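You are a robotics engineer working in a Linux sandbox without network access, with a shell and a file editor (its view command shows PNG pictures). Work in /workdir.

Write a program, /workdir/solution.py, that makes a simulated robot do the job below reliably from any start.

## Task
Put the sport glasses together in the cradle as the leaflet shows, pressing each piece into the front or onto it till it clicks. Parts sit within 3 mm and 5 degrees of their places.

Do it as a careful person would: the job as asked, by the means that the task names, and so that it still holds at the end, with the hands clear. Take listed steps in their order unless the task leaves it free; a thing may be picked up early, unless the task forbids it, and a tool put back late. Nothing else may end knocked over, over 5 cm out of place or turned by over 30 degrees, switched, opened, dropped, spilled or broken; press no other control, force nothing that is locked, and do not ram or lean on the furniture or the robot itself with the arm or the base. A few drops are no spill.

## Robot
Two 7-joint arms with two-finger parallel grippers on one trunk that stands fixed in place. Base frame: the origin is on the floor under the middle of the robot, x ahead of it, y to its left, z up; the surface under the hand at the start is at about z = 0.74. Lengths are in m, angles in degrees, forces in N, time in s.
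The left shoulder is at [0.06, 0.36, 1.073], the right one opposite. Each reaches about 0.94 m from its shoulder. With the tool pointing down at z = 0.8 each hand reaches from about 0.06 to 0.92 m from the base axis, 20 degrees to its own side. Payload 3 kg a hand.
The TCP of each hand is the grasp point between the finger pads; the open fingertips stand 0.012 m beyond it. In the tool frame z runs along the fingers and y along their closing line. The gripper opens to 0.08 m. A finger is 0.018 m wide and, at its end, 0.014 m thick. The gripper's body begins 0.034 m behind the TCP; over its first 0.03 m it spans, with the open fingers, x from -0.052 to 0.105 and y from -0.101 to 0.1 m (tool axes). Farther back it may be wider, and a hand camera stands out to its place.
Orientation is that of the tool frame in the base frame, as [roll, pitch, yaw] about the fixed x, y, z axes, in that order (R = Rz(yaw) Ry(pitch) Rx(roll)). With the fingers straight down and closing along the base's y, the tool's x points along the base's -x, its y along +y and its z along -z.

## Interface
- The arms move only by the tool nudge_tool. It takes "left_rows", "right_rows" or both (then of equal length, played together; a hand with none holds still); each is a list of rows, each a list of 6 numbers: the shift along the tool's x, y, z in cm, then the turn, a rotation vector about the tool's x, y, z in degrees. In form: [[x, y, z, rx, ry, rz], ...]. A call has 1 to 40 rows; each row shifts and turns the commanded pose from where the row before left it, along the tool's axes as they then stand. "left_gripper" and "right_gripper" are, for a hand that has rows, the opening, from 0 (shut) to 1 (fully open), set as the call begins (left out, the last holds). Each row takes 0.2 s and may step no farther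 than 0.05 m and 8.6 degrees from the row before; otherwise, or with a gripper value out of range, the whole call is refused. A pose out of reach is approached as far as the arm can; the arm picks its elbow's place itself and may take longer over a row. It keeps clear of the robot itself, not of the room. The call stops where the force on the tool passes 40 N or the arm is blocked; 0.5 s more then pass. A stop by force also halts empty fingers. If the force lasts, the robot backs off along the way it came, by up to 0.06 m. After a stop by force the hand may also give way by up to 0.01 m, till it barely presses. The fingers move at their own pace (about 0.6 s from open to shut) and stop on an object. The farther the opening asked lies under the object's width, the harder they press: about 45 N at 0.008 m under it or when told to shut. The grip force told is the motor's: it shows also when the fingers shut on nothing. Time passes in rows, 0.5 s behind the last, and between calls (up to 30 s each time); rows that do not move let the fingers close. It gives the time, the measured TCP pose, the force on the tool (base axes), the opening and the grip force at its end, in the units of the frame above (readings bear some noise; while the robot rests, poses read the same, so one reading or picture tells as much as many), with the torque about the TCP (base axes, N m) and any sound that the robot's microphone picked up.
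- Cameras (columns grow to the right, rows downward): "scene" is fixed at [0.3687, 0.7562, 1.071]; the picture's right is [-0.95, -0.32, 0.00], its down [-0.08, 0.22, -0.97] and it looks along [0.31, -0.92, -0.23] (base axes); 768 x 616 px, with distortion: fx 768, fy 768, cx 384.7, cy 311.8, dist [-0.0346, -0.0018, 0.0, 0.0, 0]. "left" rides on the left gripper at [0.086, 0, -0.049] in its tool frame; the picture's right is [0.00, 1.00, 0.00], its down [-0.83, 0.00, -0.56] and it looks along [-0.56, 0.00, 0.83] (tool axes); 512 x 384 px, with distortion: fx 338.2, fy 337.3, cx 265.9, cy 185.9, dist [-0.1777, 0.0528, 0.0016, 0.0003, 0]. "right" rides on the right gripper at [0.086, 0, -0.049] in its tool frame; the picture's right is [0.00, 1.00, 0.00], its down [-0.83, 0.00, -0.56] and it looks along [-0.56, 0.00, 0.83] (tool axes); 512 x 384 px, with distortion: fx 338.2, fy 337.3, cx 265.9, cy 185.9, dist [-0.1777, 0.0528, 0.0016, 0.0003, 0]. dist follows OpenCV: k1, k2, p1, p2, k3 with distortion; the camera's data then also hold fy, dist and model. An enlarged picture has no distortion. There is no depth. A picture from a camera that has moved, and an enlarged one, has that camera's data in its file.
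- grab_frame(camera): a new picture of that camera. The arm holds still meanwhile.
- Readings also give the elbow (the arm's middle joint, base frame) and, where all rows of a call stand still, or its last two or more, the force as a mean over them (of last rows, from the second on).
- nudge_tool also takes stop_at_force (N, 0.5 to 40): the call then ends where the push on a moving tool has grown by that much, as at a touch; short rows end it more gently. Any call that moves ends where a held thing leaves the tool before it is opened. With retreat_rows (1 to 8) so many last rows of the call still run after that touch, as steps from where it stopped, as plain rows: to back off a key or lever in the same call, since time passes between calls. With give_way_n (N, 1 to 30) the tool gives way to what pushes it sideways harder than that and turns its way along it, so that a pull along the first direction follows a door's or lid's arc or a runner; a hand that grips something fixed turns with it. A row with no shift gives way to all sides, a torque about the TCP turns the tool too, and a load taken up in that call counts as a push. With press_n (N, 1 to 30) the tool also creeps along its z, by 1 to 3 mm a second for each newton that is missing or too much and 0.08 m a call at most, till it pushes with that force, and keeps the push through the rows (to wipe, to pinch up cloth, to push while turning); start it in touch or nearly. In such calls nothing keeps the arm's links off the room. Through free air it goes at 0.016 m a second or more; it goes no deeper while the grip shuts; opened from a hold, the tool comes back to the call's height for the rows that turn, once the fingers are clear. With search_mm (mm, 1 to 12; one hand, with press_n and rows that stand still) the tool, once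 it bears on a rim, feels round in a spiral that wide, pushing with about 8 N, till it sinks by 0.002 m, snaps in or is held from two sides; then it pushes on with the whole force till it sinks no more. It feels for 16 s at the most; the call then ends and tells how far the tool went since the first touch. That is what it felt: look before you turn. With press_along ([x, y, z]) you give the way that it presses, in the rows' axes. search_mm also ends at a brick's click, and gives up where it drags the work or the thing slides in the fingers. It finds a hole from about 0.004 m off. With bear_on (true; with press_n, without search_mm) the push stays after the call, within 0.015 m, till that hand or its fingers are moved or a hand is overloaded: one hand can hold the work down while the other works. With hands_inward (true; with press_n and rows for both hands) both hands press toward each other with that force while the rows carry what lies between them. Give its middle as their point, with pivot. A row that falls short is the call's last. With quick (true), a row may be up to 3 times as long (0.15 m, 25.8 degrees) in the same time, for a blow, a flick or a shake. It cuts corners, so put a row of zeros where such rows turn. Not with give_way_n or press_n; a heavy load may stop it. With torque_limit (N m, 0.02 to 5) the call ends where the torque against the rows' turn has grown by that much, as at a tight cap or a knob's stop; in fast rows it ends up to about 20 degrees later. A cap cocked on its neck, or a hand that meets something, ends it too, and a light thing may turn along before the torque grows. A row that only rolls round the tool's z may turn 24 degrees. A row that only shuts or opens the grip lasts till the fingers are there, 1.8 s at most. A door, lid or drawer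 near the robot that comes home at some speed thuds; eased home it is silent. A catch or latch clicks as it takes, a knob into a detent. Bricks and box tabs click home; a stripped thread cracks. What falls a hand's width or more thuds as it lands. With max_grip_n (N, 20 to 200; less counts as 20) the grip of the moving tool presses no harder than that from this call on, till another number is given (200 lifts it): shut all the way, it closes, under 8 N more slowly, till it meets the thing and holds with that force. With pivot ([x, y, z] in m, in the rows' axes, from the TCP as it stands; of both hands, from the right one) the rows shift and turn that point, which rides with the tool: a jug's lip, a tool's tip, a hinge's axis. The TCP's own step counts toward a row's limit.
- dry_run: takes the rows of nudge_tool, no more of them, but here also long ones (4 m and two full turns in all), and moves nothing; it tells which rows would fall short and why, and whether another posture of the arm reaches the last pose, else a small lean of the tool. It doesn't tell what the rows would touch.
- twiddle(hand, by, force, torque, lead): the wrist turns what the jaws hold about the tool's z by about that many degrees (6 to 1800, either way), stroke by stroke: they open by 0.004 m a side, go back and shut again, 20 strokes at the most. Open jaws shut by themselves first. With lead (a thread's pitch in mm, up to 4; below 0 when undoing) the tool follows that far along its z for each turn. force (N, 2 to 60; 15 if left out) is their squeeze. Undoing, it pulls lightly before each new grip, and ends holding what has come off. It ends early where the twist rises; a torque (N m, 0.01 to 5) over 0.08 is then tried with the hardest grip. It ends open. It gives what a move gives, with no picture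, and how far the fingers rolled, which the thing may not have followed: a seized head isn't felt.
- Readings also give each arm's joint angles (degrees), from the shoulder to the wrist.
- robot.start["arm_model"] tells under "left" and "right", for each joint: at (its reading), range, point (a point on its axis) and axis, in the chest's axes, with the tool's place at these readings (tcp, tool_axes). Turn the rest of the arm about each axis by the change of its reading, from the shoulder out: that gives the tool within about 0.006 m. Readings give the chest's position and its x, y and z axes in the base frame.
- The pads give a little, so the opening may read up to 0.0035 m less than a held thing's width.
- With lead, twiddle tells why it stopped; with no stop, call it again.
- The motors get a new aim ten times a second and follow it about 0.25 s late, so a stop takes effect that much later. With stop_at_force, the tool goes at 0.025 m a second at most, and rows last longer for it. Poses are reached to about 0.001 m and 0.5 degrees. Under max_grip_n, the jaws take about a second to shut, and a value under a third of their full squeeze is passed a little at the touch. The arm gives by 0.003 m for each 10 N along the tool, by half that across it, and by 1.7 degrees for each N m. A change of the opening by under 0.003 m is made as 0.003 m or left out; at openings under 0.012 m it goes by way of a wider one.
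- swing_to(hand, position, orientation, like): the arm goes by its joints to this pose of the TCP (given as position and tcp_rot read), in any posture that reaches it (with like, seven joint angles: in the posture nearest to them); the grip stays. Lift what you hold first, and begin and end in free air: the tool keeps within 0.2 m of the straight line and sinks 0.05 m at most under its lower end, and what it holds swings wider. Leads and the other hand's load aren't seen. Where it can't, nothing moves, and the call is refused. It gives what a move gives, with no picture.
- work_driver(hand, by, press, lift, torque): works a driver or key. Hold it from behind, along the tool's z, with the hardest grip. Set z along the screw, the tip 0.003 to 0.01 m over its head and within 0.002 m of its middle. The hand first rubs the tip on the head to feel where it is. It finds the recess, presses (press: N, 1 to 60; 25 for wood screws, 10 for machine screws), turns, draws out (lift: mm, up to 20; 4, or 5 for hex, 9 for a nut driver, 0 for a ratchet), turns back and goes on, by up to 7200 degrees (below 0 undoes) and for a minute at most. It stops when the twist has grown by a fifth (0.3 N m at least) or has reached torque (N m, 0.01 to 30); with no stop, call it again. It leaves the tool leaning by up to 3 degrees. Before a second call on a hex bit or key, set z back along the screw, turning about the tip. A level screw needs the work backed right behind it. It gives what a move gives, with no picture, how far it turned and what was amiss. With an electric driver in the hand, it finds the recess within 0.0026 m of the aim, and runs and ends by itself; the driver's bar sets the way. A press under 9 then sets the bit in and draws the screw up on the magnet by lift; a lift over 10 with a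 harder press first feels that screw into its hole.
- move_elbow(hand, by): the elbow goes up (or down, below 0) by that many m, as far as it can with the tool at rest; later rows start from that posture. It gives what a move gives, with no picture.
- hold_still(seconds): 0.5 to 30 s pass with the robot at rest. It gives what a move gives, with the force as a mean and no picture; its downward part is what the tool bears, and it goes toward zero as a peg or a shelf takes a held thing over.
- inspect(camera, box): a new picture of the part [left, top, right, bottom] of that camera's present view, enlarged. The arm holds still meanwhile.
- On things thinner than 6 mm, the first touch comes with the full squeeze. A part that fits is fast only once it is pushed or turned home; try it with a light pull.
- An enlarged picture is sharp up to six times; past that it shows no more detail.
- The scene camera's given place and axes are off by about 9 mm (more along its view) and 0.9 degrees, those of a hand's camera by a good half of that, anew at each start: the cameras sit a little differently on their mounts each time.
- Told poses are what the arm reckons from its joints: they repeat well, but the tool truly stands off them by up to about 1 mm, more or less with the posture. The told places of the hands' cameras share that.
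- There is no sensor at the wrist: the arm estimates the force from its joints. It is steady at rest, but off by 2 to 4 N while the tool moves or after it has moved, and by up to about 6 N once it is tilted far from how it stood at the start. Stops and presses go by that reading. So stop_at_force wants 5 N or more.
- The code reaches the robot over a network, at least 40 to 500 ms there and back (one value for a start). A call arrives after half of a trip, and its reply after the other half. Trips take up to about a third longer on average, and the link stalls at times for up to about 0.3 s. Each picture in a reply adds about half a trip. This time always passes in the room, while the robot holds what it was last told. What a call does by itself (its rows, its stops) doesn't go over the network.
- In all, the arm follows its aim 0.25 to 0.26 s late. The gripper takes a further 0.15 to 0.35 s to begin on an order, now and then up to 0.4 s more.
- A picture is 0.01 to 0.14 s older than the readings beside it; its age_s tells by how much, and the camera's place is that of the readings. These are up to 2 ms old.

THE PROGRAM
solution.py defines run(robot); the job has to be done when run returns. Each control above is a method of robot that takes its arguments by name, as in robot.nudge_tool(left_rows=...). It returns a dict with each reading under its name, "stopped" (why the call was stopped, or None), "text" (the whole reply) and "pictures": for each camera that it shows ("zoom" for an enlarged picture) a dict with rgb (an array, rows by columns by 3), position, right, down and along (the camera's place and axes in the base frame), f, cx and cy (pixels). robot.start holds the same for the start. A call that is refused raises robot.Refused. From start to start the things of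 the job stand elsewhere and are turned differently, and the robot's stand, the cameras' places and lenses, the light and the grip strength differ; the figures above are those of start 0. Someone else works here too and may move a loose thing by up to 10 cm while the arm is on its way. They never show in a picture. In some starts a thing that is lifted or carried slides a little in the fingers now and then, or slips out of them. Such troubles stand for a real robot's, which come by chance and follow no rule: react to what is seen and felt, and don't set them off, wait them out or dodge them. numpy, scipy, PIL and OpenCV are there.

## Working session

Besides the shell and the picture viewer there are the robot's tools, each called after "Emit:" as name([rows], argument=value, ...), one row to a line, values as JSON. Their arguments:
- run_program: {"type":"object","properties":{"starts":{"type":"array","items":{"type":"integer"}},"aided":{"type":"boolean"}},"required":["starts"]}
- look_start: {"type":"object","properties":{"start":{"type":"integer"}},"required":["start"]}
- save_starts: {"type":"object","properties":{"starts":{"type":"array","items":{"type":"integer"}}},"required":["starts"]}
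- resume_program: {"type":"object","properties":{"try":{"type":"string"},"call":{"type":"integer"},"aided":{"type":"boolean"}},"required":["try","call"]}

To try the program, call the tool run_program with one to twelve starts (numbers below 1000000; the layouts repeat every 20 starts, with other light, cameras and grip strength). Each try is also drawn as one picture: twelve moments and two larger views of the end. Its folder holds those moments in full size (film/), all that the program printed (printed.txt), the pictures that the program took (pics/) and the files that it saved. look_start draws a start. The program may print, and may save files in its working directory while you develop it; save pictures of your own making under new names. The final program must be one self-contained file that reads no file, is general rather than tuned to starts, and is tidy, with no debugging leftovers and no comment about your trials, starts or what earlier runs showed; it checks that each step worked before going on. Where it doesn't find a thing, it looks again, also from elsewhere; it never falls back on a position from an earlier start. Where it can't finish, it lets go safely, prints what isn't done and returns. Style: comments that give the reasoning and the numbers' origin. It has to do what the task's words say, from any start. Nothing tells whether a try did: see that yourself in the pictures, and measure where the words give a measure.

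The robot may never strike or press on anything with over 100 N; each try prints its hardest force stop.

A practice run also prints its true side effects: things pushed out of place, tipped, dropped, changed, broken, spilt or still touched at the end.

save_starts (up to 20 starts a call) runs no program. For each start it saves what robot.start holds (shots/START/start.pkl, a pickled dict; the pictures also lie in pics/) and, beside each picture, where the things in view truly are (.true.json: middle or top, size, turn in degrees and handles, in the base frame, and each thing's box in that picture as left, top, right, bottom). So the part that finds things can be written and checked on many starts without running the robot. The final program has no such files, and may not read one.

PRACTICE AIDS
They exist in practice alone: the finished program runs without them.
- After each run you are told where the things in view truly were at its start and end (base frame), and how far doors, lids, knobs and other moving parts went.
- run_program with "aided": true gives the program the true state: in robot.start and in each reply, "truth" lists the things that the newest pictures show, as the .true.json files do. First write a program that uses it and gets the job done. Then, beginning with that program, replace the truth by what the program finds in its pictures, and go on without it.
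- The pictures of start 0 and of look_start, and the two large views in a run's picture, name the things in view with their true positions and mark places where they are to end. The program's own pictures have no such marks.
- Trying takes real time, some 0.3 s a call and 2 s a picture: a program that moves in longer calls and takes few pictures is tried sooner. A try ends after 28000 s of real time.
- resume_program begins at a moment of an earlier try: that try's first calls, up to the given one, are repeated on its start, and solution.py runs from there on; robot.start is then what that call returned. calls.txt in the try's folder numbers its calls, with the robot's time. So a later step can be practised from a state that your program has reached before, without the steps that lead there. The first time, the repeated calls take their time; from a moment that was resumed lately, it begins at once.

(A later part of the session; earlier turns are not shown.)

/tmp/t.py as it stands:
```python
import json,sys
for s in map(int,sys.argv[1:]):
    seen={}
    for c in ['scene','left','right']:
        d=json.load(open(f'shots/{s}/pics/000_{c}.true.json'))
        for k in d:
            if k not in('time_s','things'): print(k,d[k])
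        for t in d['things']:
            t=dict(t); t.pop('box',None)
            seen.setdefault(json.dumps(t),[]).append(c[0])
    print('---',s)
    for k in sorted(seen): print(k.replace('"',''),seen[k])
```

```bash
cd /workdir; python3 /tmp/t.py 4 5 6 7 8 9 10 11 12 13 14 15 16 17 18 19 | grep -v mailer | sed -e 's/foot_top_z/z/; s/centre/c/; s/size: \[[^]]*\], //; s/name: //' | sed -e "s/\['s', 'l', 'r'\]//" | grep -v "mirror lens\|shield"
```

```text
--- 4
{brow pad, c: [0.416, -0.212, 0.746], yaw: -155.0, tilt: 90, z: [0.74, 0.752]} 
{brow pad, c: [0.619, -0.023, 0.753], yaw: -3.0, tilt: 90, z: [0.749, 0.757]} 
{ear grip, c: [0.325, -0.02, 0.744], yaw: -88.0, tilt: 90, z: [0.74, 0.748]} 
{ear grip, c: [0.622, -0.182, 0.749], yaw: -92.0, tilt: 110, z: [0.74, 0.758]} 
{frame front, c: [0.636, 0.267, 0.767], yaw: -92.0, tilt: 0, z: [0.761, 0.774]} 
{glazing cradle, c: [0.532, 0.098, 0.759], yaw: -92.0, tilt: 0, z: [0.749, 0.769]} 
{left sport temple, c: [0.618, -0.127, 0.816], yaw: -92.0, tilt: 3, z: [0.751, 0.881]} 
{nose pad, c: [0.371, 0.054, 0.753], yaw: -32.0, tilt: 90, z: [0.749, 0.756]} 
{nose pad, c: [0.685, 0.001, 0.744], yaw: -84.0, tilt: 90, z: [0.74, 0.747]} 
{right sport temple, c: [0.62, -0.052, 0.816], yaw: -92.0, tilt: 3, z: [0.751, 0.881]} 
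--- 5
{brow pad, c: [0.516, -0.089, 0.753], yaw: -21.0, tilt: 90, z: [0.749, 0.757]} 
{brow pad, c: [0.699, -0.137, 0.753], yaw: -100.0, tilt: 90, z: [0.749, 0.757]} 
{ear grip, c: [0.538, 0.033, 0.753], yaw: 8.0, tilt: 90, z: [0.749, 0.757]} 
{ear grip, c: [0.722, -0.279, 0.753], yaw: 44.0, tilt: 90, z: [0.749, 0.757]} 
{frame front, c: [0.738, 0.117, 0.767], yaw: -97.0, tilt: 0, z: [0.761, 0.774]} 
{left sport temple, c: [0.685, -0.274, 0.816], yaw: -97.0, tilt: 3, z: [0.751, 0.881]} 
{nose pad, c: [0.574, 0.226, 0.753], yaw: 40.0, tilt: 90, z: [0.749, 0.756]} 
{nose pad, c: [0.754, -0.094, 0.753], yaw: 0.0, tilt: 90, z: [0.749, 0.756]} 
{nose rest, c: [0.692, 0.326, 0.776], yaw: -97.0, tilt: 0, z: [0.751, 0.8]} 
{nose rest, c: [0.752, 0.319, 0.776], yaw: -97.0, tilt: 0, z: [0.751, 0.8]} 
{right sport temple, c: [0.694, -0.199, 0.816], yaw: -97.0, tilt: 3, z: [0.751, 0.881]} 
--- 6
{brow pad, c: [0.431, -0.175, 0.751], yaw: -49.0, tilt: 103, z: [0.74, 0.761]} 
{brow pad, c: [0.504, -0.162, 0.753], yaw: -172.0, tilt: 90, z: [0.749, 0.757]} 
{ear grip, c: [0.46, -0.018, 0.753], yaw: -74.0, tilt: 90, z: [0.749, 0.757]} 
{ear grip, c: [0.662, -0.128, 0.753], yaw: 71.0, tilt: 90, z: [0.749, 0.757]} 
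{frame front, c: [0.723, 0.263, 0.767], yaw: -91.0, tilt: 0, z: [0.761, 0.774]} 
{glasses job board, c: [0.594, 0.094, 0.754], yaw: -91.0, tilt: 0, z: [0.74, 0.769]} 
{glazing cradle, c: [0.619, 0.093, 0.759], yaw: -91.0, tilt: 0, z: [0.749, 0.769]} 
{left sport temple, c: [0.707, -0.132, 0.816], yaw: -91.0, tilt: 3, z: [0.751, 0.881]} 
{nose pad, c: [0.436, 0.211, 0.753], yaw: -3.0, tilt: 90, z: [0.749, 0.756]} 
{nose pad, c: [0.703, 0.095, 0.753], yaw: -33.0, tilt: 90, z: [0.749, 0.756]} 
{right sport temple, c: [0.709, -0.057, 0.816], yaw: -91.0, tilt: 3, z: [0.751, 0.881]} 
--- 7
{brow pad, c: [0.608, -0.119, 0.753], yaw: -122.0, tilt: 90, z: [0.749, 0.757]} 
{brow pad, c: [0.634, -0.313, 0.747], yaw: 164.0, tilt: 90, z: [0.743, 0.751]} 
{ear grip, c: [0.711, -0.159, 0.753], yaw: 127.0, tilt: 90, z: [0.749, 0.757]} 
{ear grip, c: [0.741, 0.086, 0.753], yaw: -53.0, tilt: 90, z: [0.749, 0.757]} 
{frame front, c: [0.763, 0.226, 0.767], yaw: -85.0, tilt: 0, z: [0.761, 0.774]} 
{glasses job board, c: [0.654, 0.043, 0.754], yaw: -85.0, tilt: 0, z: [0.74, 0.769]} 
{left sport temple, c: [0.791, -0.168, 0.816], yaw: -85.0, tilt: 3, z: [0.751, 0.881]} 
{nose pad, c: [0.602, 0.013, 0.753], yaw: -23.0, tilt: 90, z: [0.749, 0.756]} 
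{nose pad, c: [0.758, -0.034, 0.753], yaw: 19.0, tilt: 90, z: [0.749, 0.756]} 
{right sport temple, c: [0.784, -0.093, 0.816], yaw: -85.0, tilt: 3, z: [0.751, 0.881]} 
--- 8
{brow pad, c: [0.502, 0.126, 0.753], yaw: 93.0, tilt: 90, z: [0.749, 0.757]} 
{brow pad, c: [0.712, -0.024, 0.753], yaw: 35.0, tilt: 90, z: [0.749, 0.757]} 
{ear grip, c: [0.698, 0.116, 0.753], yaw: -44.0, tilt: 90, z: [0.749, 0.757]} 
{ear grip, c: [0.782, -0.174, 0.744], yaw: -58.0, tilt: 90, z: [0.74, 0.748]} 
{frame front, c: [0.706, 0.237, 0.767], yaw: -92.0, tilt: 0, z: [0.761, 0.774]} 
{left sport temple, c: [0.684, -0.157, 0.816], yaw: -92.0, tilt: 3, z: [0.751, 0.881]} 
{nose pad, c: [0.509, -0.074, 0.753], yaw: -32.0, tilt: 90, z: [0.749, 0.756]} 
{nose pad, c: [0.595, 0.259, 0.753], yaw: 22.0, tilt: 90, z: [0.749, 0.756]} 
{right sport temple, c: [0.687, -0.082, 0.816], yaw: -92.0, tilt: 3, z: [0.751, 0.881]} 
--- 9
{brow pad, c: [0.456, -0.241, 0.753], yaw: 28.0, tilt: 90, z: [0.749, 0.757]} 
{brow pad, c: [0.572, -0.242, 0.753], yaw: -172.0, tilt: 90, z: [0.749, 0.757]} 
{ear grip, c: [0.468, 0.053, 0.753], yaw: -75.0, tilt: 90, z: [0.749, 0.757]} 
{ear grip, c: [0.592, -0.352, 0.746], yaw: 54.0, tilt: 95, z: [0.74, 0.752]} 
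{frame front, c: [0.69, 0.118, 0.767], yaw: -94.0, tilt: 0, z: [0.761, 0.774]} 
{glasses job board, c: [0.552, -0.044, 0.754], yaw: -94.0, tilt: 0, z: [0.74, 0.769]} 
{glazing cradle, c: [0.577, -0.046, 0.759], yaw: -94.0, tilt: 0, z: [0.749, 0.769]} 
{left sport temple, c: [0.652, -0.275, 0.816], yaw: -94.0, tilt: 3, z: [0.751, 0.881]} 
{nose pad, c: [0.427, 0.058, 0.753], yaw: -5.0, tilt: 90, z: [0.749, 0.756]} 
{nose pad, c: [0.646, -0.019, 0.753], yaw: 13.0, tilt: 90, z: [0.749, 0.756]} 
{right sport temple, c: [0.658, -0.2, 0.816], yaw: -94.0, tilt: 3, z: [0.751, 0.881]} 
--- 10
{brow pad, c: [0.38, -0.172, 0.753], yaw: -119.0, tilt: 90, z: [0.749, 0.757]} 
{brow pad, c: [0.591, -0.362, 0.744], yaw: 37.0, tilt: 90, z: [0.74, 0.748]} 
{ear grip, c: [0.389, -0.319, 0.746], yaw: 95.0, tilt: 86, z: [0.74, 0.752]} 
{ear grip, c: [0.704, -0.169, 0.75], yaw: -1.0, tilt: 113, z: [0.74, 0.759]} 
{frame front, c: [0.669, 0.131, 0.767], yaw: -94.0, tilt: 0, z: [0.761, 0.774]} 
{glasses job board, c: [0.533, -0.032, 0.754], yaw: -94.0, tilt: 0, z: [0.74, 0.769]} 
{glazing cradle, c: [0.558, -0.034, 0.759], yaw: -94.0, tilt: 0, z: [0.749, 0.769]} 
{left sport temple, c: [0.636, -0.262, 0.816], yaw: -94.0, tilt: 3, z: [0.751, 0.881]} 
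{nose pad, c: [0.469, 0.078, 0.753], yaw: -37.0, tilt: 90, z: [0.749, 0.756]} 
{nose pad, c: [0.604, 0.162, 0.753], yaw: -35.0, tilt: 90, z: [0.749, 0.756]} 
{right sport temple, c: [0.641, -0.188, 0.816], yaw: -94.0, tilt: 3, z: [0.751, 0.881]} 
--- 11
{brow pad, c: [0.782, -0.271, 0.744], yaw: -118.0, tilt: 90, z: [0.74, 0.748]} 
{brow pad, c: [0.837, -0.27, 0.744], yaw: 103.0, tilt: 90, z: [0.74, 0.748]} 
{ear grip, c: [0.631, 0.167, 0.753], yaw: 114.0, tilt: 90, z: [0.749, 0.757]} 
{ear grip, c: [0.821, 0.03, 0.753], yaw: -12.0, tilt: 90, z: [0.749, 0.757]} 
{frame front, c: [0.803, 0.229, 0.767], yaw: -92.0, tilt: 0, z: [0.761, 0.774]} 
{glasses job board, c: [0.671, 0.062, 0.754], yaw: -92.0, tilt: 0, z: [0.74, 0.769]} 
{glazing cradle, c: [0.696, 0.061, 0.759], yaw: -92.0, tilt: 0, z: [0.749, 0.769]} 
{left sport temple, c: [0.78, -0.165, 0.816], yaw: -92.0, tilt: 3, z: [0.751, 0.881]} 
{nose pad, c: [0.536, 0.285, 0.753], yaw: 17.0, tilt: 90, z: [0.749, 0.756]} 
{nose pad, c: [0.782, 0.068, 0.753], yaw: 29.0, tilt: 90, z: [0.749, 0.756]} 
{right sport temple, c: [0.783, -0.09, 0.816], yaw: -92.0, tilt: 3, z: [0.751, 0.881]} 
--- 12
{brow pad, c: [0.489, 0.144, 0.753], yaw: 165.0, tilt: 90, z: [0.749, 0.757]} 
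{brow pad, c: [0.602, -0.105, 0.753], yaw: 153.0, tilt: 90, z: [0.749, 0.757]} 
{ear grip, c: [0.625, -0.185, 0.753], yaw: -35.0, tilt: 90, z: [0.749, 0.757]} 
{ear grip, c: [0.718, 0.099, 0.753], yaw: -82.0, tilt: 90, z: [0.749, 0.757]} 
{frame front, c: [0.713, 0.247, 0.767], yaw: -89.0, tilt: 0, z: [0.761, 0.774]} 
{glazing cradle, c: [0.616, 0.073, 0.759], yaw: -89.0, tilt: 0, z: [0.749, 0.769]} 
{left sport temple, c: [0.712, -0.147, 0.816], yaw: -89.0, tilt: 3, z: [0.751, 0.881]} 
{nose pad, c: [0.478, 0.264, 0.753], yaw: 31.0, tilt: 90, z: [0.749, 0.756]} 
{nose pad, c: [0.636, 0.258, 0.753], yaw: -26.0, tilt: 90, z: [0.749, 0.756]} 
{right sport temple, c: [0.711, -0.073, 0.816], yaw: -89.0, tilt: 3, z: [0.751, 0.881]} 
--- 13
{brow pad, c: [0.422, -0.334, 0.744], yaw: -85.0, tilt: 90, z: [0.74, 0.748]} 
{brow pad, c: [0.812, -0.22, 0.744], yaw: -77.0, tilt: 90, z: [0.74, 0.748]} 
{ear grip, c: [0.572, -0.01, 0.753], yaw: 150.0, tilt: 90, z: [0.749, 0.757]} 
{ear grip, c: [0.757, -0.079, 0.753], yaw: 19.0, tilt: 90, z: [0.749, 0.757]} 
{frame front, c: [0.757, 0.081, 0.767], yaw: -93.0, tilt: 0, z: [0.761, 0.774]} 
{left sport temple, c: [0.731, -0.312, 0.816], yaw: -93.0, tilt: 3, z: [0.751, 0.881]} 
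{nose pad, c: [0.459, 0.144, 0.749], yaw: 177.0, tilt: 111, z: [0.74, 0.757]} 
{nose pad, c: [0.579, 0.047, 0.753], yaw: 34.0, tilt: 90, z: [0.749, 0.756]} 
{nose rest, c: [0.697, 0.286, 0.776], yaw: -93.0, tilt: 0, z: [0.751, 0.8]} 
{nose rest, c: [0.757, 0.283, 0.776], yaw: -93.0, tilt: 0, z: [0.751, 0.8]} 
{right sport temple, c: [0.735, -0.238, 0.816], yaw: -93.0, tilt: 3, z: [0.751, 0.881]} 
--- 14
{brow pad, c: [0.551, 0.198, 0.753], yaw: -133.0, tilt: 90, z: [0.749, 0.757]} 
{brow pad, c: [0.552, -0.207, 0.747], yaw: 39.0, tilt: 90, z: [0.743, 0.751]} 
{ear grip, c: [0.515, 0.066, 0.753], yaw: -19.0, tilt: 90, z: [0.749, 0.757]} 
{ear grip, c: [0.78, 0.152, 0.753], yaw: -76.0, tilt: 90, z: [0.749, 0.757]} 
{frame front, c: [0.736, 0.294, 0.767], yaw: -86.0, tilt: 0, z: [0.761, 0.774]} 
{glazing cradle, c: [0.65, 0.115, 0.759], yaw: -86.0, tilt: 0, z: [0.749, 0.769]} 
{left sport temple, c: [0.759, -0.1, 0.816], yaw: -86.0, tilt: 3, z: [0.751, 0.881]} 
{nose pad, c: [0.551, 0.338, 0.753], yaw: 16.0, tilt: 90, z: [0.749, 0.756]} 
{nose pad, c: [0.658, 0.314, 0.753], yaw: 33.0, tilt: 90, z: [0.749, 0.756]} 
{right sport temple, c: [0.753, -0.026, 0.816], yaw: -86.0, tilt: 3, z: [0.751, 0.881]} 
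--- 15
{brow pad, c: [0.631, 0.236, 0.753], yaw: -145.0, tilt: 90, z: [0.749, 0.757]} 
{brow pad, c: [0.77, -0.07, 0.753], yaw: -2.0, tilt: 90, z: [0.749, 0.757]} 
{ear grip, c: [0.778, 0.15, 0.753], yaw: -7.0, tilt: 90, z: [0.749, 0.757]} 
{ear grip, c: [0.857, -0.201, 0.744], yaw: 50.0, tilt: 90, z: [0.74, 0.748]} 
{frame front, c: [0.795, 0.271, 0.767], yaw: -84.0, tilt: 0, z: [0.761, 0.774]} 
{left sport temple, c: [0.829, -0.122, 0.816], yaw: -84.0, tilt: 3, z: [0.751, 0.881]} 
{nose pad, c: [0.576, 0.053, 0.753], yaw: -27.0, tilt: 90, z: [0.749, 0.756]} 
{nose pad, c: [0.611, 0.353, 0.744], yaw: -75.0, tilt: 90, z: [0.74, 0.747]} 
{right sport temple, c: [0.822, -0.048, 0.816], yaw: -84.0, tilt: 3, z: [0.751, 0.881]} 
--- 16
{brow pad, c: [0.485, 0.006, 0.752], yaw: -6.0, tilt: 91, z: [0.74, 0.764]} 
{brow pad, c: [0.534, -0.266, 0.747], yaw: 102.0, tilt: 90, z: [0.743, 0.751]} 
{ear grip, c: [0.603, 0.141, 0.753], yaw: -66.0, tilt: 90, z: [0.749, 0.757]} 
{ear grip, c: [0.762, 0.042, 0.753], yaw: -95.0, tilt: 90, z: [0.749, 0.757]} 
{frame front, c: [0.799, 0.218, 0.767], yaw: -94.0, tilt: 0, z: [0.761, 0.774]} 
{left sport temple, c: [0.765, -0.175, 0.816], yaw: -94.0, tilt: 3, z: [0.751, 0.881]} 
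{nose pad, c: [0.488, 0.25, 0.744], yaw: 27.0, tilt: 90, z: [0.74, 0.747]} 
{nose pad, c: [0.553, -0.002, 0.753], yaw: 8.0, tilt: 90, z: [0.749, 0.756]} 
{right sport temple, c: [0.77, -0.101, 0.816], yaw: -94.0, tilt: 3, z: [0.751, 0.881]} 
--- 17
{brow pad, c: [0.642, -0.195, 0.753], yaw: -15.0, tilt: 90, z: [0.749, 0.757]} 
{brow pad, c: [0.764, 0.072, 0.753], yaw: 106.0, tilt: 90, z: [0.749, 0.757]} 
{ear grip, c: [0.475, 0.156, 0.752], yaw: -174.0, tilt: 115, z: [0.74, 0.764]} 
{ear grip, c: [0.535, -0.057, 0.753], yaw: -129.0, tilt: 90, z: [0.749, 0.757]} 
{frame front, c: [0.765, 0.248, 0.767], yaw: -84.0, tilt: 0, z: [0.761, 0.774]} 
{left sport temple, c: [0.799, -0.145, 0.816], yaw: -84.0, tilt: 3, z: [0.751, 0.881]} 
{nose pad, c: [0.456, 0.186, 0.744], yaw: -2.0, tilt: 90, z: [0.74, 0.747]} 
{nose pad, c: [0.553, -0.029, 0.753], yaw: 27.0, tilt: 90, z: [0.749, 0.756]} 
{right sport temple, c: [0.791, -0.071, 0.816], yaw: -84.0, tilt: 3, z: [0.751, 0.881]} 
--- 18
{brow pad, c: [0.423, 0.091, 0.753], yaw: 144.0, tilt: 90, z: [0.749, 0.757]} 
{brow pad, c: [0.628, -0.232, 0.753], yaw: -82.0, tilt: 90, z: [0.749, 0.757]} 
{ear grip, c: [0.392, -0.197, 0.753], yaw: -87.0, tilt: 90, z: [0.749, 0.757]} 
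{ear grip, c: [0.734, -0.146, 0.751], yaw: -4.0, tilt: 112, z: [0.74, 0.761]} 
{frame front, c: [0.703, 0.133, 0.767], yaw: -94.0, tilt: 0, z: [0.761, 0.774]} 
{left sport temple, c: [0.668, -0.26, 0.816], yaw: -94.0, tilt: 3, z: [0.751, 0.881]} 
{nose pad, c: [0.396, 0.167, 0.744], yaw: -53.0, tilt: 90, z: [0.74, 0.747]} 
{nose pad, c: [0.421, 0.203, 0.753], yaw: 26.0, tilt: 90, z: [0.749, 0.756]} 
{nose rest, c: [0.648, 0.34, 0.776], yaw: -94.0, tilt: 0, z: [0.751, 0.8]} 
{right sport temple, c: [0.673, -0.185, 0.816], yaw: -94.0, tilt: 3, z: [0.751, 0.881]} 
--- 19
{brow pad, c: [0.434, -0.337, 0.744], yaw: 3.0, tilt: 90, z: [0.74, 0.748]} 
{brow pad, c: [0.75, -0.038, 0.745], yaw: -104.0, tilt: 0, z: [0.74, 0.751]} 
{ear grip, c: [0.385, -0.199, 0.749], yaw: -180.0, tilt: 72, z: [0.74, 0.758]} 
{ear grip, c: [0.463, -0.066, 0.753], yaw: 62.0, tilt: 90, z: [0.749, 0.757]} 
{frame front, c: [0.691, 0.132, 0.767], yaw: -90.0, tilt: 0, z: [0.761, 0.774]} 
{glazing cradle, c: [0.592, -0.041, 0.759], yaw: -90.0, tilt: 0, z: [0.749, 0.769]} 
{left sport temple, c: [0.686, -0.263, 0.816], yaw: -90.0, tilt: 3, z: [0.751, 0.881]} 
{nose pad, c: [0.373, 0.07, 0.744], yaw: -40.0, tilt: 90, z: [0.74, 0.747]} 
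{nose pad, c: [0.516, 0.15, 0.753], yaw: 32.0, tilt: 90, z: [0.749, 0.756]} 
{nose rest, c: [0.621, 0.334, 0.776], yaw: -90.0, tilt: 0, z: [0.751, 0.8]} 
{nose rest, c: [0.681, 0.334, 0.776], yaw: -90.0, tilt: 0, z: [0.751, 0.8]} 
{right sport temple, c: [0.686, -0.188, 0.816], yaw: -90.0, tilt: 3, z: [0.751, 0.881]} 
```

```bash
cd /workdir; mkdir -p v; python3 -c "
from PIL import Image
W=Image.new('RGB',(512*4,411*5))
for s in range(20):
    im=Image.open(f'shots/{s}/pics/000_scene.png').resize((512,411))
    W.paste(im,((s%4)*512,(s//4)*411))
W.save('v/all_scene.png')
"
```

```text
(no output)
```

View /workdir/v/all_scene.png

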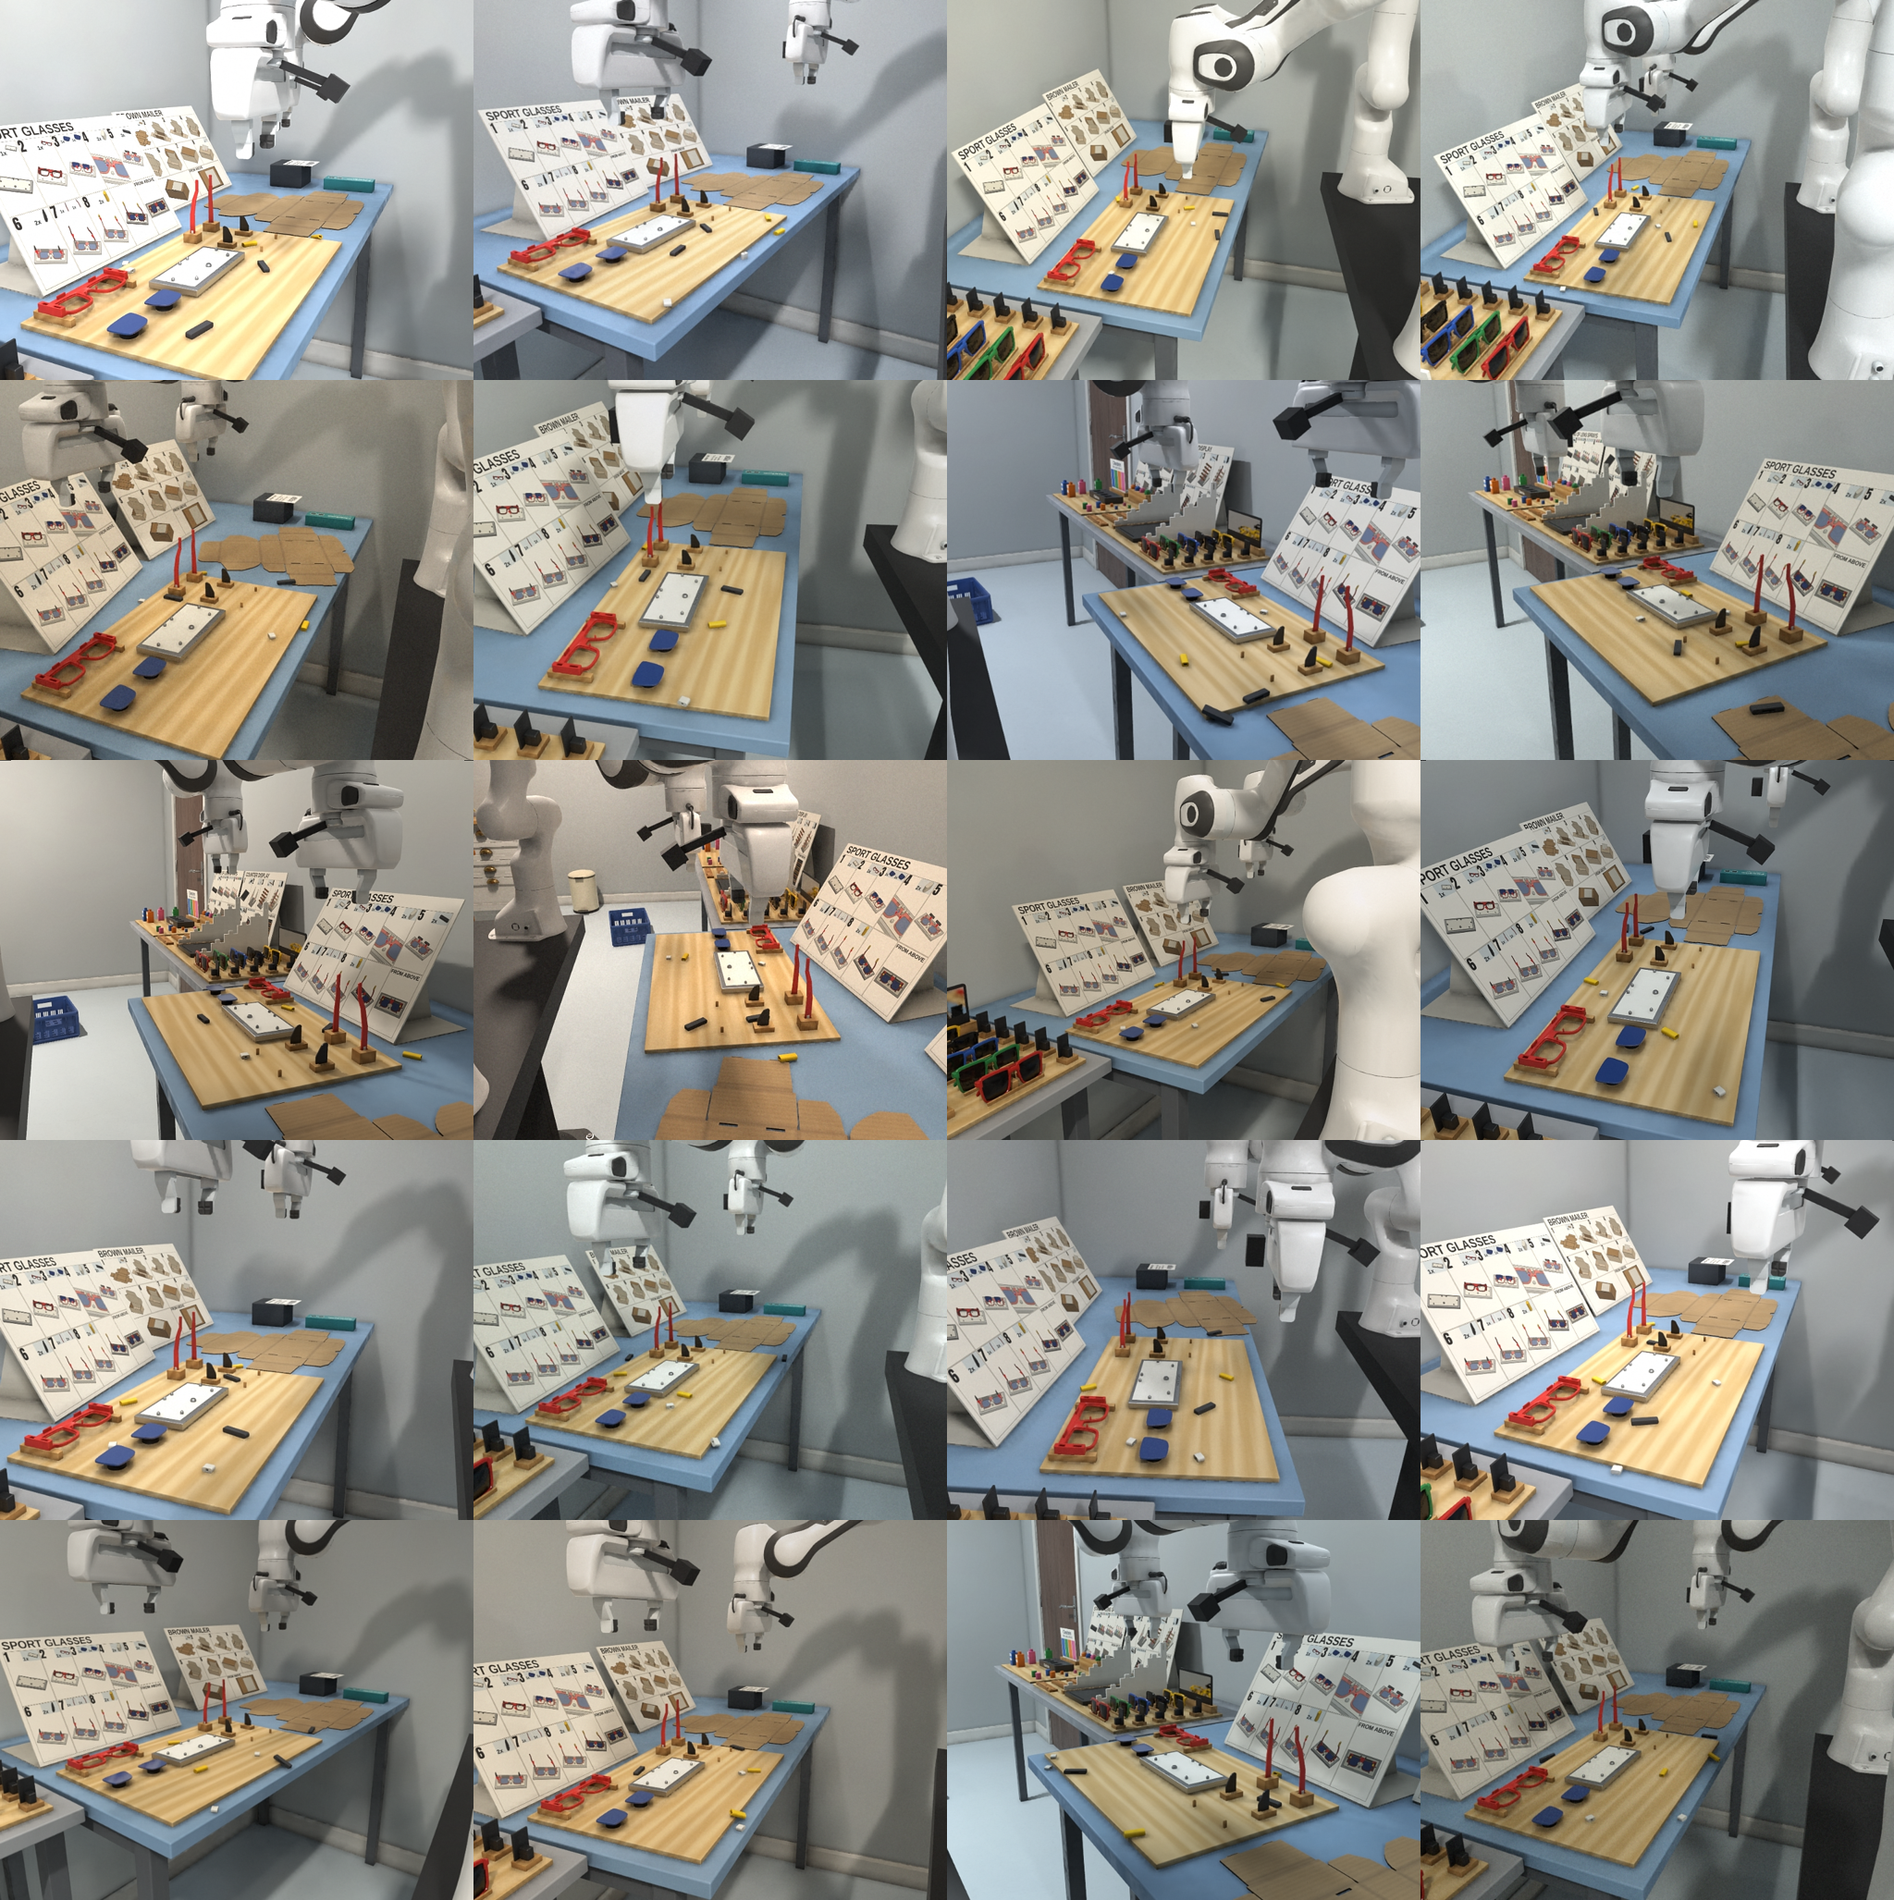

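```bash
cd /workdir; mkdir -p dev; cat > dev/base.py <<'E'
import numpy as np, cv2, pickle
from scipy.spatial.transform import Rotation as Rot

def rpy(v): return Rot.from_euler('xyz', v, degrees=True).as_matrix()
def rv(v): return Rot.from_rotvec(np.radians(np.asarray(v,float))).as_matrix()
DOWN = np.diag([-1.,1,-1])
CAM_P=np.array([0.086,0,-0.049]); CAM_AL=np.array([-0.5614,0,0.8275])
def unit(v): v=np.asarray(v,float); return v/np.linalg.norm(v)
class Bot:
    def __init__(s, robot):
        s.r=robot; s.last=robot.start; s.truth=robot.start.get('truth'); s.n=0
    def pose(s,h):
        return np.array(s.last[h+'_position']), rpy(s.last[h+'_tcp_rot'])
    def rows(s,p0,R0,p1,R1,step=0.04,ang=8.0):
        w=Rot.from_matrix(R0.T@R1).as_rotvec(degrees=True)
        n=max(1,int(np.ceil(max(np.linalg.norm(p1-p0)/step,np.linalg.norm(w)/ang))))
        out=[];R=R0
        for i in range(n):
            out.append(list(R.T@(p1-p0)/n*100)+list(w/n)); R=R@rv(w/n)
        return [[float(x) for x in r] for r in out]
    def nudge(s,h,rows,grip=None,**k):
        a={h+'_rows':rows}
        if grip is not None: a[h+'_gripper']=grip
        s.last=s.r.nudge_tool(**a,**k)
        if s.last.get('truth'): s.truth=s.last['truth']
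        return s.last
    def go(s,h,p,R,grip=None,step=0.04,**k):
        p0,R0=s.pose(h); rows=s.rows(p0,R0,np.array(p,float),R,step)
        for i in range(0,len(rows),40):
            r=s.nudge(h,rows[i:i+40],grip,**k)
        p1,R1=s.pose(h)
        print('go',h,np.round(p,4),'err mm',np.round((p1-p)*1000,1),'deg %.2f'%np.degrees(Rot.from_matrix(R.T@R1).magnitude()),r['stopped'],'F',r[h+'_wrist_force'],'w',r[h+'_width'],'t',r['time_s'],list(r.get('pictures',{})))
        return r
    def look(s,h,target,R,dist):
        p=np.array(target)-R@CAM_AL*dist-R@CAM_P
        return s.go(h,p,R)
    def save(s,name,pic):
        cv2.imwrite(name+'.png',pic['rgb'][:,:,::-1]); pickle.dump({k:v for k,v in pic.items() if k!='rgb'},open(name+'.pkl','wb'))
    def zoom(s,cam,box,name):
        r=s.r.inspect(camera=cam,box=[int(x) for x in box]); pic=r['pictures']['zoom']; s.save(name,pic); return pic
    def grab(s,cam,name):
        r=s.r.grab_frame(camera=cam); pic=r['pictures'][cam]; s.save(name,pic); return pic
E
cat > dev/e1.py <<'E'
def run(robot):
    b=Bot(robot)
    print(robot.start.get('truth'))
    print([x for x in dir(robot) if not x.startswith('_')])
    R=rv([0,-25,0])@DOWN
    r=b.look('left',[0.78,0.1,0.87],R,0.36)
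    print(r['text'])
    b.grab('left','leaf')
    k=0
    for y in (60,150):
      for x in (80,200,320):
        p=b.zoom('left',[x,y,x+140,y+105],'leaf%d'%k); k+=1
    print({k:(v if k!='rgb' else v.shape) for k,v in p.items()})
E
cat dev/base.py dev/e1.py > solution.py
```

```text
(no output)
```

Emit:
run_program(starts=[4], aided=true)

```text
start 4: the program ran to its end; ended at 3 s after 8 calls; force stops 0; side effects: none; picture: runs/003_start4/film.png
truly, at the start (base frame, m): frame front middle [0.636, 0.267, 0.767], turned -92.0 degrees; left mirror lens middle [0.52, 0.241, 0.764], turned -92.0 degrees; nose pad middle [0.685, 0.001, 0.744], turned -84.0 degrees; brow pad middle [0.416, -0.212, 0.746], turned -155.0 degrees; side shield middle [0.539, -0.13, 0.772], turned -92.0 degrees; left sport temple middle [0.618, -0.127, 0.816], turned -92.0 degrees; ear grip middle [0.325, -0.02, 0.744], turned -88.0 degrees; right mirror lens middle [0.522, 0.326, 0.764], turned -92.0 degrees; nose pad middle [0.371, 0.054, 0.753], turned -32.0 degrees; brow pad middle [0.619, -0.023, 0.753], turned -3.0 degrees; side shield middle [0.541, -0.044, 0.772], turned -92.0 degrees; right sport temple middle [0.62, -0.052, 0.816], turned -92.0 degrees; ear grip middle [0.622, -0.182, 0.749], turned -92.0 degrees; brown mailer left lid wing middle [0.561, -0.277, 0.741], turned to 0.0 degrees (shut 90.0, open 0.0); glazing cradle middle [0.532, 0.098, 0.759], turned -92.0 degrees; brown mailer tuck flap middle [0.678, -0.351, 0.741], turned to -0.0 degrees (shut 90.0, open 0.0)
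truly, at the end (base frame, m): frame front middle [0.636, 0.267, 0.767], turned -92.0 degrees; left mirror lens middle [0.52, 0.241, 0.764], turned -92.0 degrees; nose pad middle [0.685, 0.001, 0.744], turned -84.0 degrees; brow pad middle [0.416, -0.212, 0.746], turned -155.0 degrees; side shield middle [0.539, -0.13, 0.772], turned -92.0 degrees; left sport temple middle [0.618, -0.127, 0.816], turned -92.0 degrees; ear grip middle [0.325, -0.02, 0.744], turned -88.0 degrees; right mirror lens middle [0.522, 0.326, 0.764], turned -92.0 degrees; nose pad middle [0.371, 0.054, 0.753], turned -32.0 degrees; brow pad middle [0.619, -0.023, 0.753], turned -3.0 degrees; side shield middle [0.541, -0.044, 0.772], turned -92.0 degrees; right sport temple middle [0.62, -0.052, 0.816], turned -92.0 degrees; ear grip middle [0.622, -0.182, 0.749], turned -92.0 degrees; glazing cradle middle [0.532, 0.098, 0.759], turned -92.0 degrees; glasses job board middle [0.507, 0.099, 0.754], turned -92.0 degrees; brown mailer left lid wing middle [0.561, -0.277, 0.741], turned to 0.0 degrees (shut 90.0, open 0.0)
truly, parts that move: brown mailer left lid wing turns from 90 (shut) to 0 (open) degrees: 0 at the start, 0 to 0 on the way, 0 at the end; brown mailer tuck flap turns from 90 (shut) to 0 (open) degrees: -0 at the start, -0 to -0 on the way, -0 at the end
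oot_top_z': [0.763, 0.765]}, {'name': 'nose pad', 'centre': [0.371, 0.054, 0.753], 'size': [0.007, 0.015, 0.011], 'yaw': -32.0, 'tilt': 90, 'foot_top_z': [0.749, 0.756]}, {'name': 'brow pad', 'centre': [0.619, -0.023, 0.753], 'size': [0.044, 0.008, 0.011], 'yaw': -3.0, 'tilt': 90, 'foot_top_z': [0.749, 0.757]}, {'name': 'side shield', 'centre': [0.541, -0.044, 0.772], 'size': [0.003, 0.021, 0.041], 'yaw': -92.0, 'tilt': 0, 'foot_top_z': [0.751, 0.792]}, {'name': 'right sport temple', 'centre': [0.62, -0.052, 0.816], 'size': [0.012, 0.015, 0.13], 'yaw': -92.0, 'tilt': 3, 'foot_top_z': [0.751, 0.881]}, {'name': 'ear grip', 'centre': [0.622, -0.182, 0.749], 'size': [0.008, 0.012, 0.03], 'yaw': -92.0, 'tilt': 110, 'foot_top_z': [0.74, 0.758]}, {'name': 'brown mailer left lid wing', 'centre': [0.561, -0.277, 0.741], 'handles': [[0.564, -0.252, 0.741]], 'moves': 'turns', 'axis': [0.94, 0.35, 0.0], 'pivot': [0.567, -0.3, 0.741], 'now': 0.0, 'shut_open': [90.0, 0.0]}, {'name': 'glazing cradle', 'centre': [0.532, 0.098, 0.759], 'size': [0.19, 0.09, 0.02], 'yaw': -92.0, 'tilt': 0, 'foot_top_z': [0.749, 0.769]}, {'name': 'brown mailer tuck flap', 'centre': [0.678, -0.351, 0.741], 'handles': [[0.697, -0.345, 0.741]], 'moves': 'turns', 'axis': [0.35, -0.94, 0.0], 'pivot': [0.652, -0.361, 0.741], 'now': -0.0, 'shut_open': [90.0, 0.0]}]
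['Refused', 'start']
go left [0.5696 0.1    1.0465] err mm [-0.2  0.1  0.2] deg 0.32 None F [0.0, 0.3, -1.3] w 0.0799 t 1.4 []
time_s: 1.4
left_position: [0.5694, 0.1001, 1.0467]
left_tcp_rot: [-179.7, 25.0, -179.7]
left_wrist_force: [0.0, 0.3, -1.3]
left_torque: [-0.16, -0.05, 0.09]
left_width: 0.0799
left_finger_force: 0.0
left_joint angles: [16.8, -2.5, 11.2, 132.6, -22.6, 29.4, 46.2]
left_elbow: [0.119, 0.3249, 1.3918]
right_position: [0.6331, -0.2217, 1.0349]
right_tcp_rot: [180.0, 0.0, 180.0]
right_wrist_force: [0.9, -0.2, -0.7]
right_torque: [-0.01, 0.13, 0.05]
right_width: 0.0799
right_finger_force: 0.1
right_joint angles: [9.1, 9.0, 4.7, 112.5, -0.8, 58.5, 14.1]
right_elbow: [0.1879, -0.3329, 1.3719]
left joints allow a turn about the tool's z of: [250.0, -70.0]
chest position: [0.0, 0.0003, 1.0732]
chest axes: [[1.0, 0.0, -0.0002], [0.0, 1.0, -0.0002], [0.0002, 0.0002, 1.0]]
{'position': array([0.4711, 0.1   , 1.0557]), 'right': array([-9.0e-04,  1.0e+00, -8.4e-03]), 'down': array([0.5145, 0.0077, 0.8575]), 'along': array([ 0.8575, -0.0036, -0.5145]), 'f': 1130.9, 'cx': -181.9, 'cy': 132.9, 'age_s': 0.029, 'rgb': (384, 512, 3)}
```

```bash
cd /workdir; ls -R runs/003_start4 | head -60; cat runs/003_start4/calls.txt
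```

```text
runs/003_start4:
calls.txt
film
film.png
leaf.pkl
leaf.png
leaf0.pkl
leaf0.png
leaf1.pkl
leaf1.png
leaf2.pkl
leaf2.png
leaf3.pkl
leaf3.png
leaf4.pkl
leaf4.png
leaf5.pkl
leaf5.png
pics
printed.txt
solution.py

runs/003_start4/film:
00_0s.png
01_0s.png
02_0s.png
03_0s.png
04_0s.png
05_0s.png
06_3s.png
07_3s.png
08_3s.png
09_3s.png
10_3s.png
11_3s.png

runs/003_start4/pics:
000_left.json
000_left.png
000_right.json
000_right.png
000_scene.json
000_scene.png
002_left.json
002_left.png
003_zoom.json
003_zoom.png
004_zoom.json
004_zoom.png
005_zoom.json
005_zoom.png
006_zoom.json
006_zoom.png
007_zoom.json
007_zoom.png
008_zoom.json
008_zoom.png
1 1.4 s nudge_tool
2 1.6 s grab_frame
3 1.9 s inspect
4 2.2 s inspect
5 2.5 s inspect
6 2.7 s inspect
7 3.0 s inspect
8 3.3 s inspect
```

View /workdir/runs/003_start4/film.png

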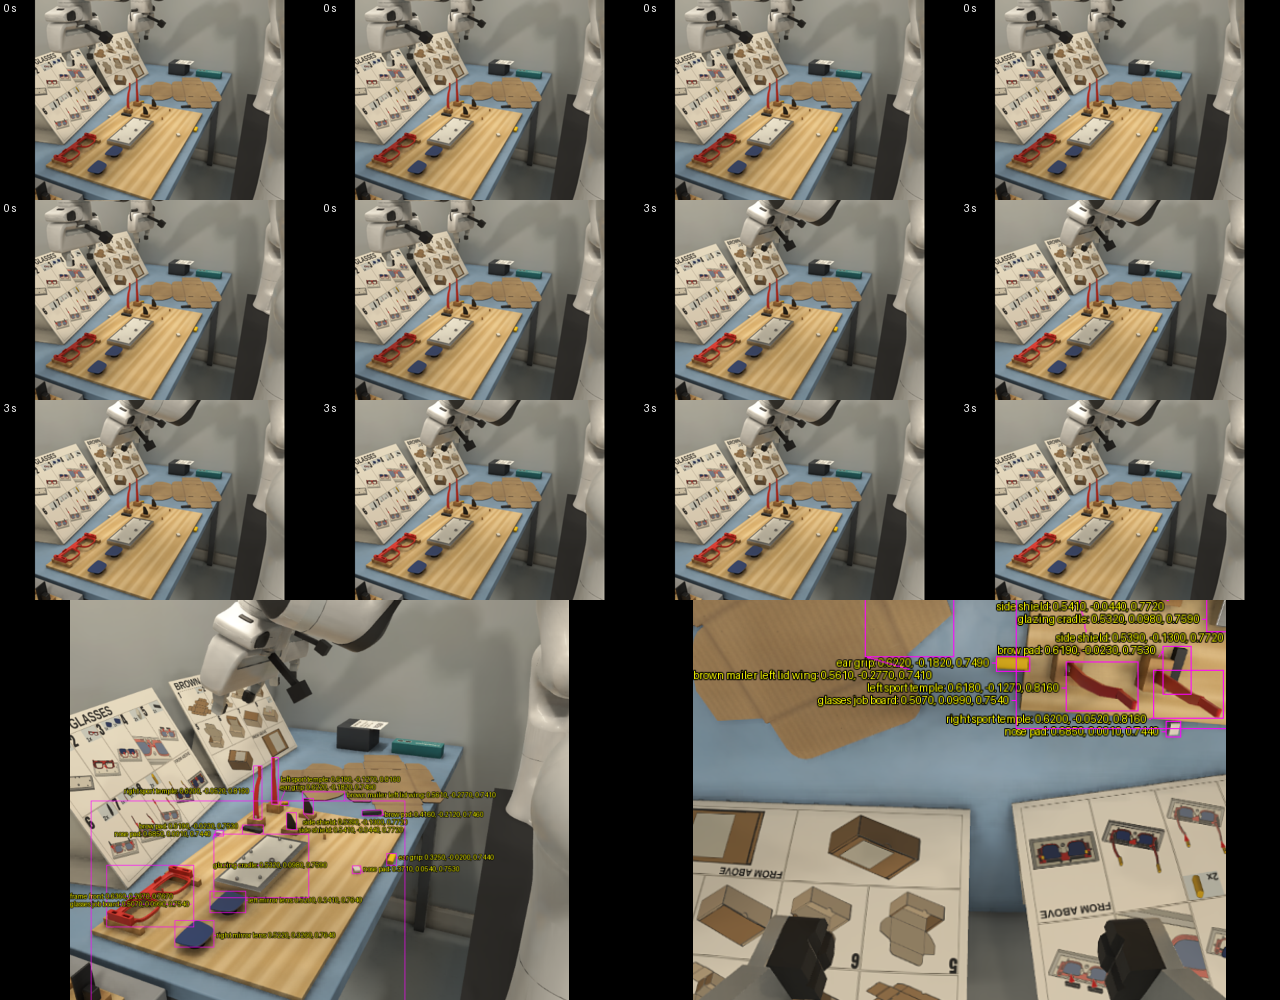

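```bash
cd /workdir; cat > dev/mont.py <<'E'
import sys
from PIL import Image
# usage: mont.py out cols scale rot files...
out,cols,sc,rot=sys.argv[1],int(sys.argv[2]),float(sys.argv[3]),int(sys.argv[4])
ims=[Image.open(f).convert('RGB').rotate(rot,expand=True) for f in sys.argv[5:]]
ims=[i.resize((int(i.width*sc),int(i.height*sc)),Image.LANCZOS) for i in ims]
w=max(i.width for i in ims);h=max(i.height for i in ims)
W=Image.new('RGB',(w*cols,h*((len(ims)+cols-1)//cols)))
for k,i in enumerate(ims): W.paste(i,((k%cols)*w,(k//cols)*h))
W.save(out)
E
cd runs/003_start4; python3 ../../dev/mont.py ../../v/m.png 3 1 180 leaf5.png leaf4.png leaf3.png leaf2.png leaf1.png leaf0.png leaf.png
```

```text
(no output)
```

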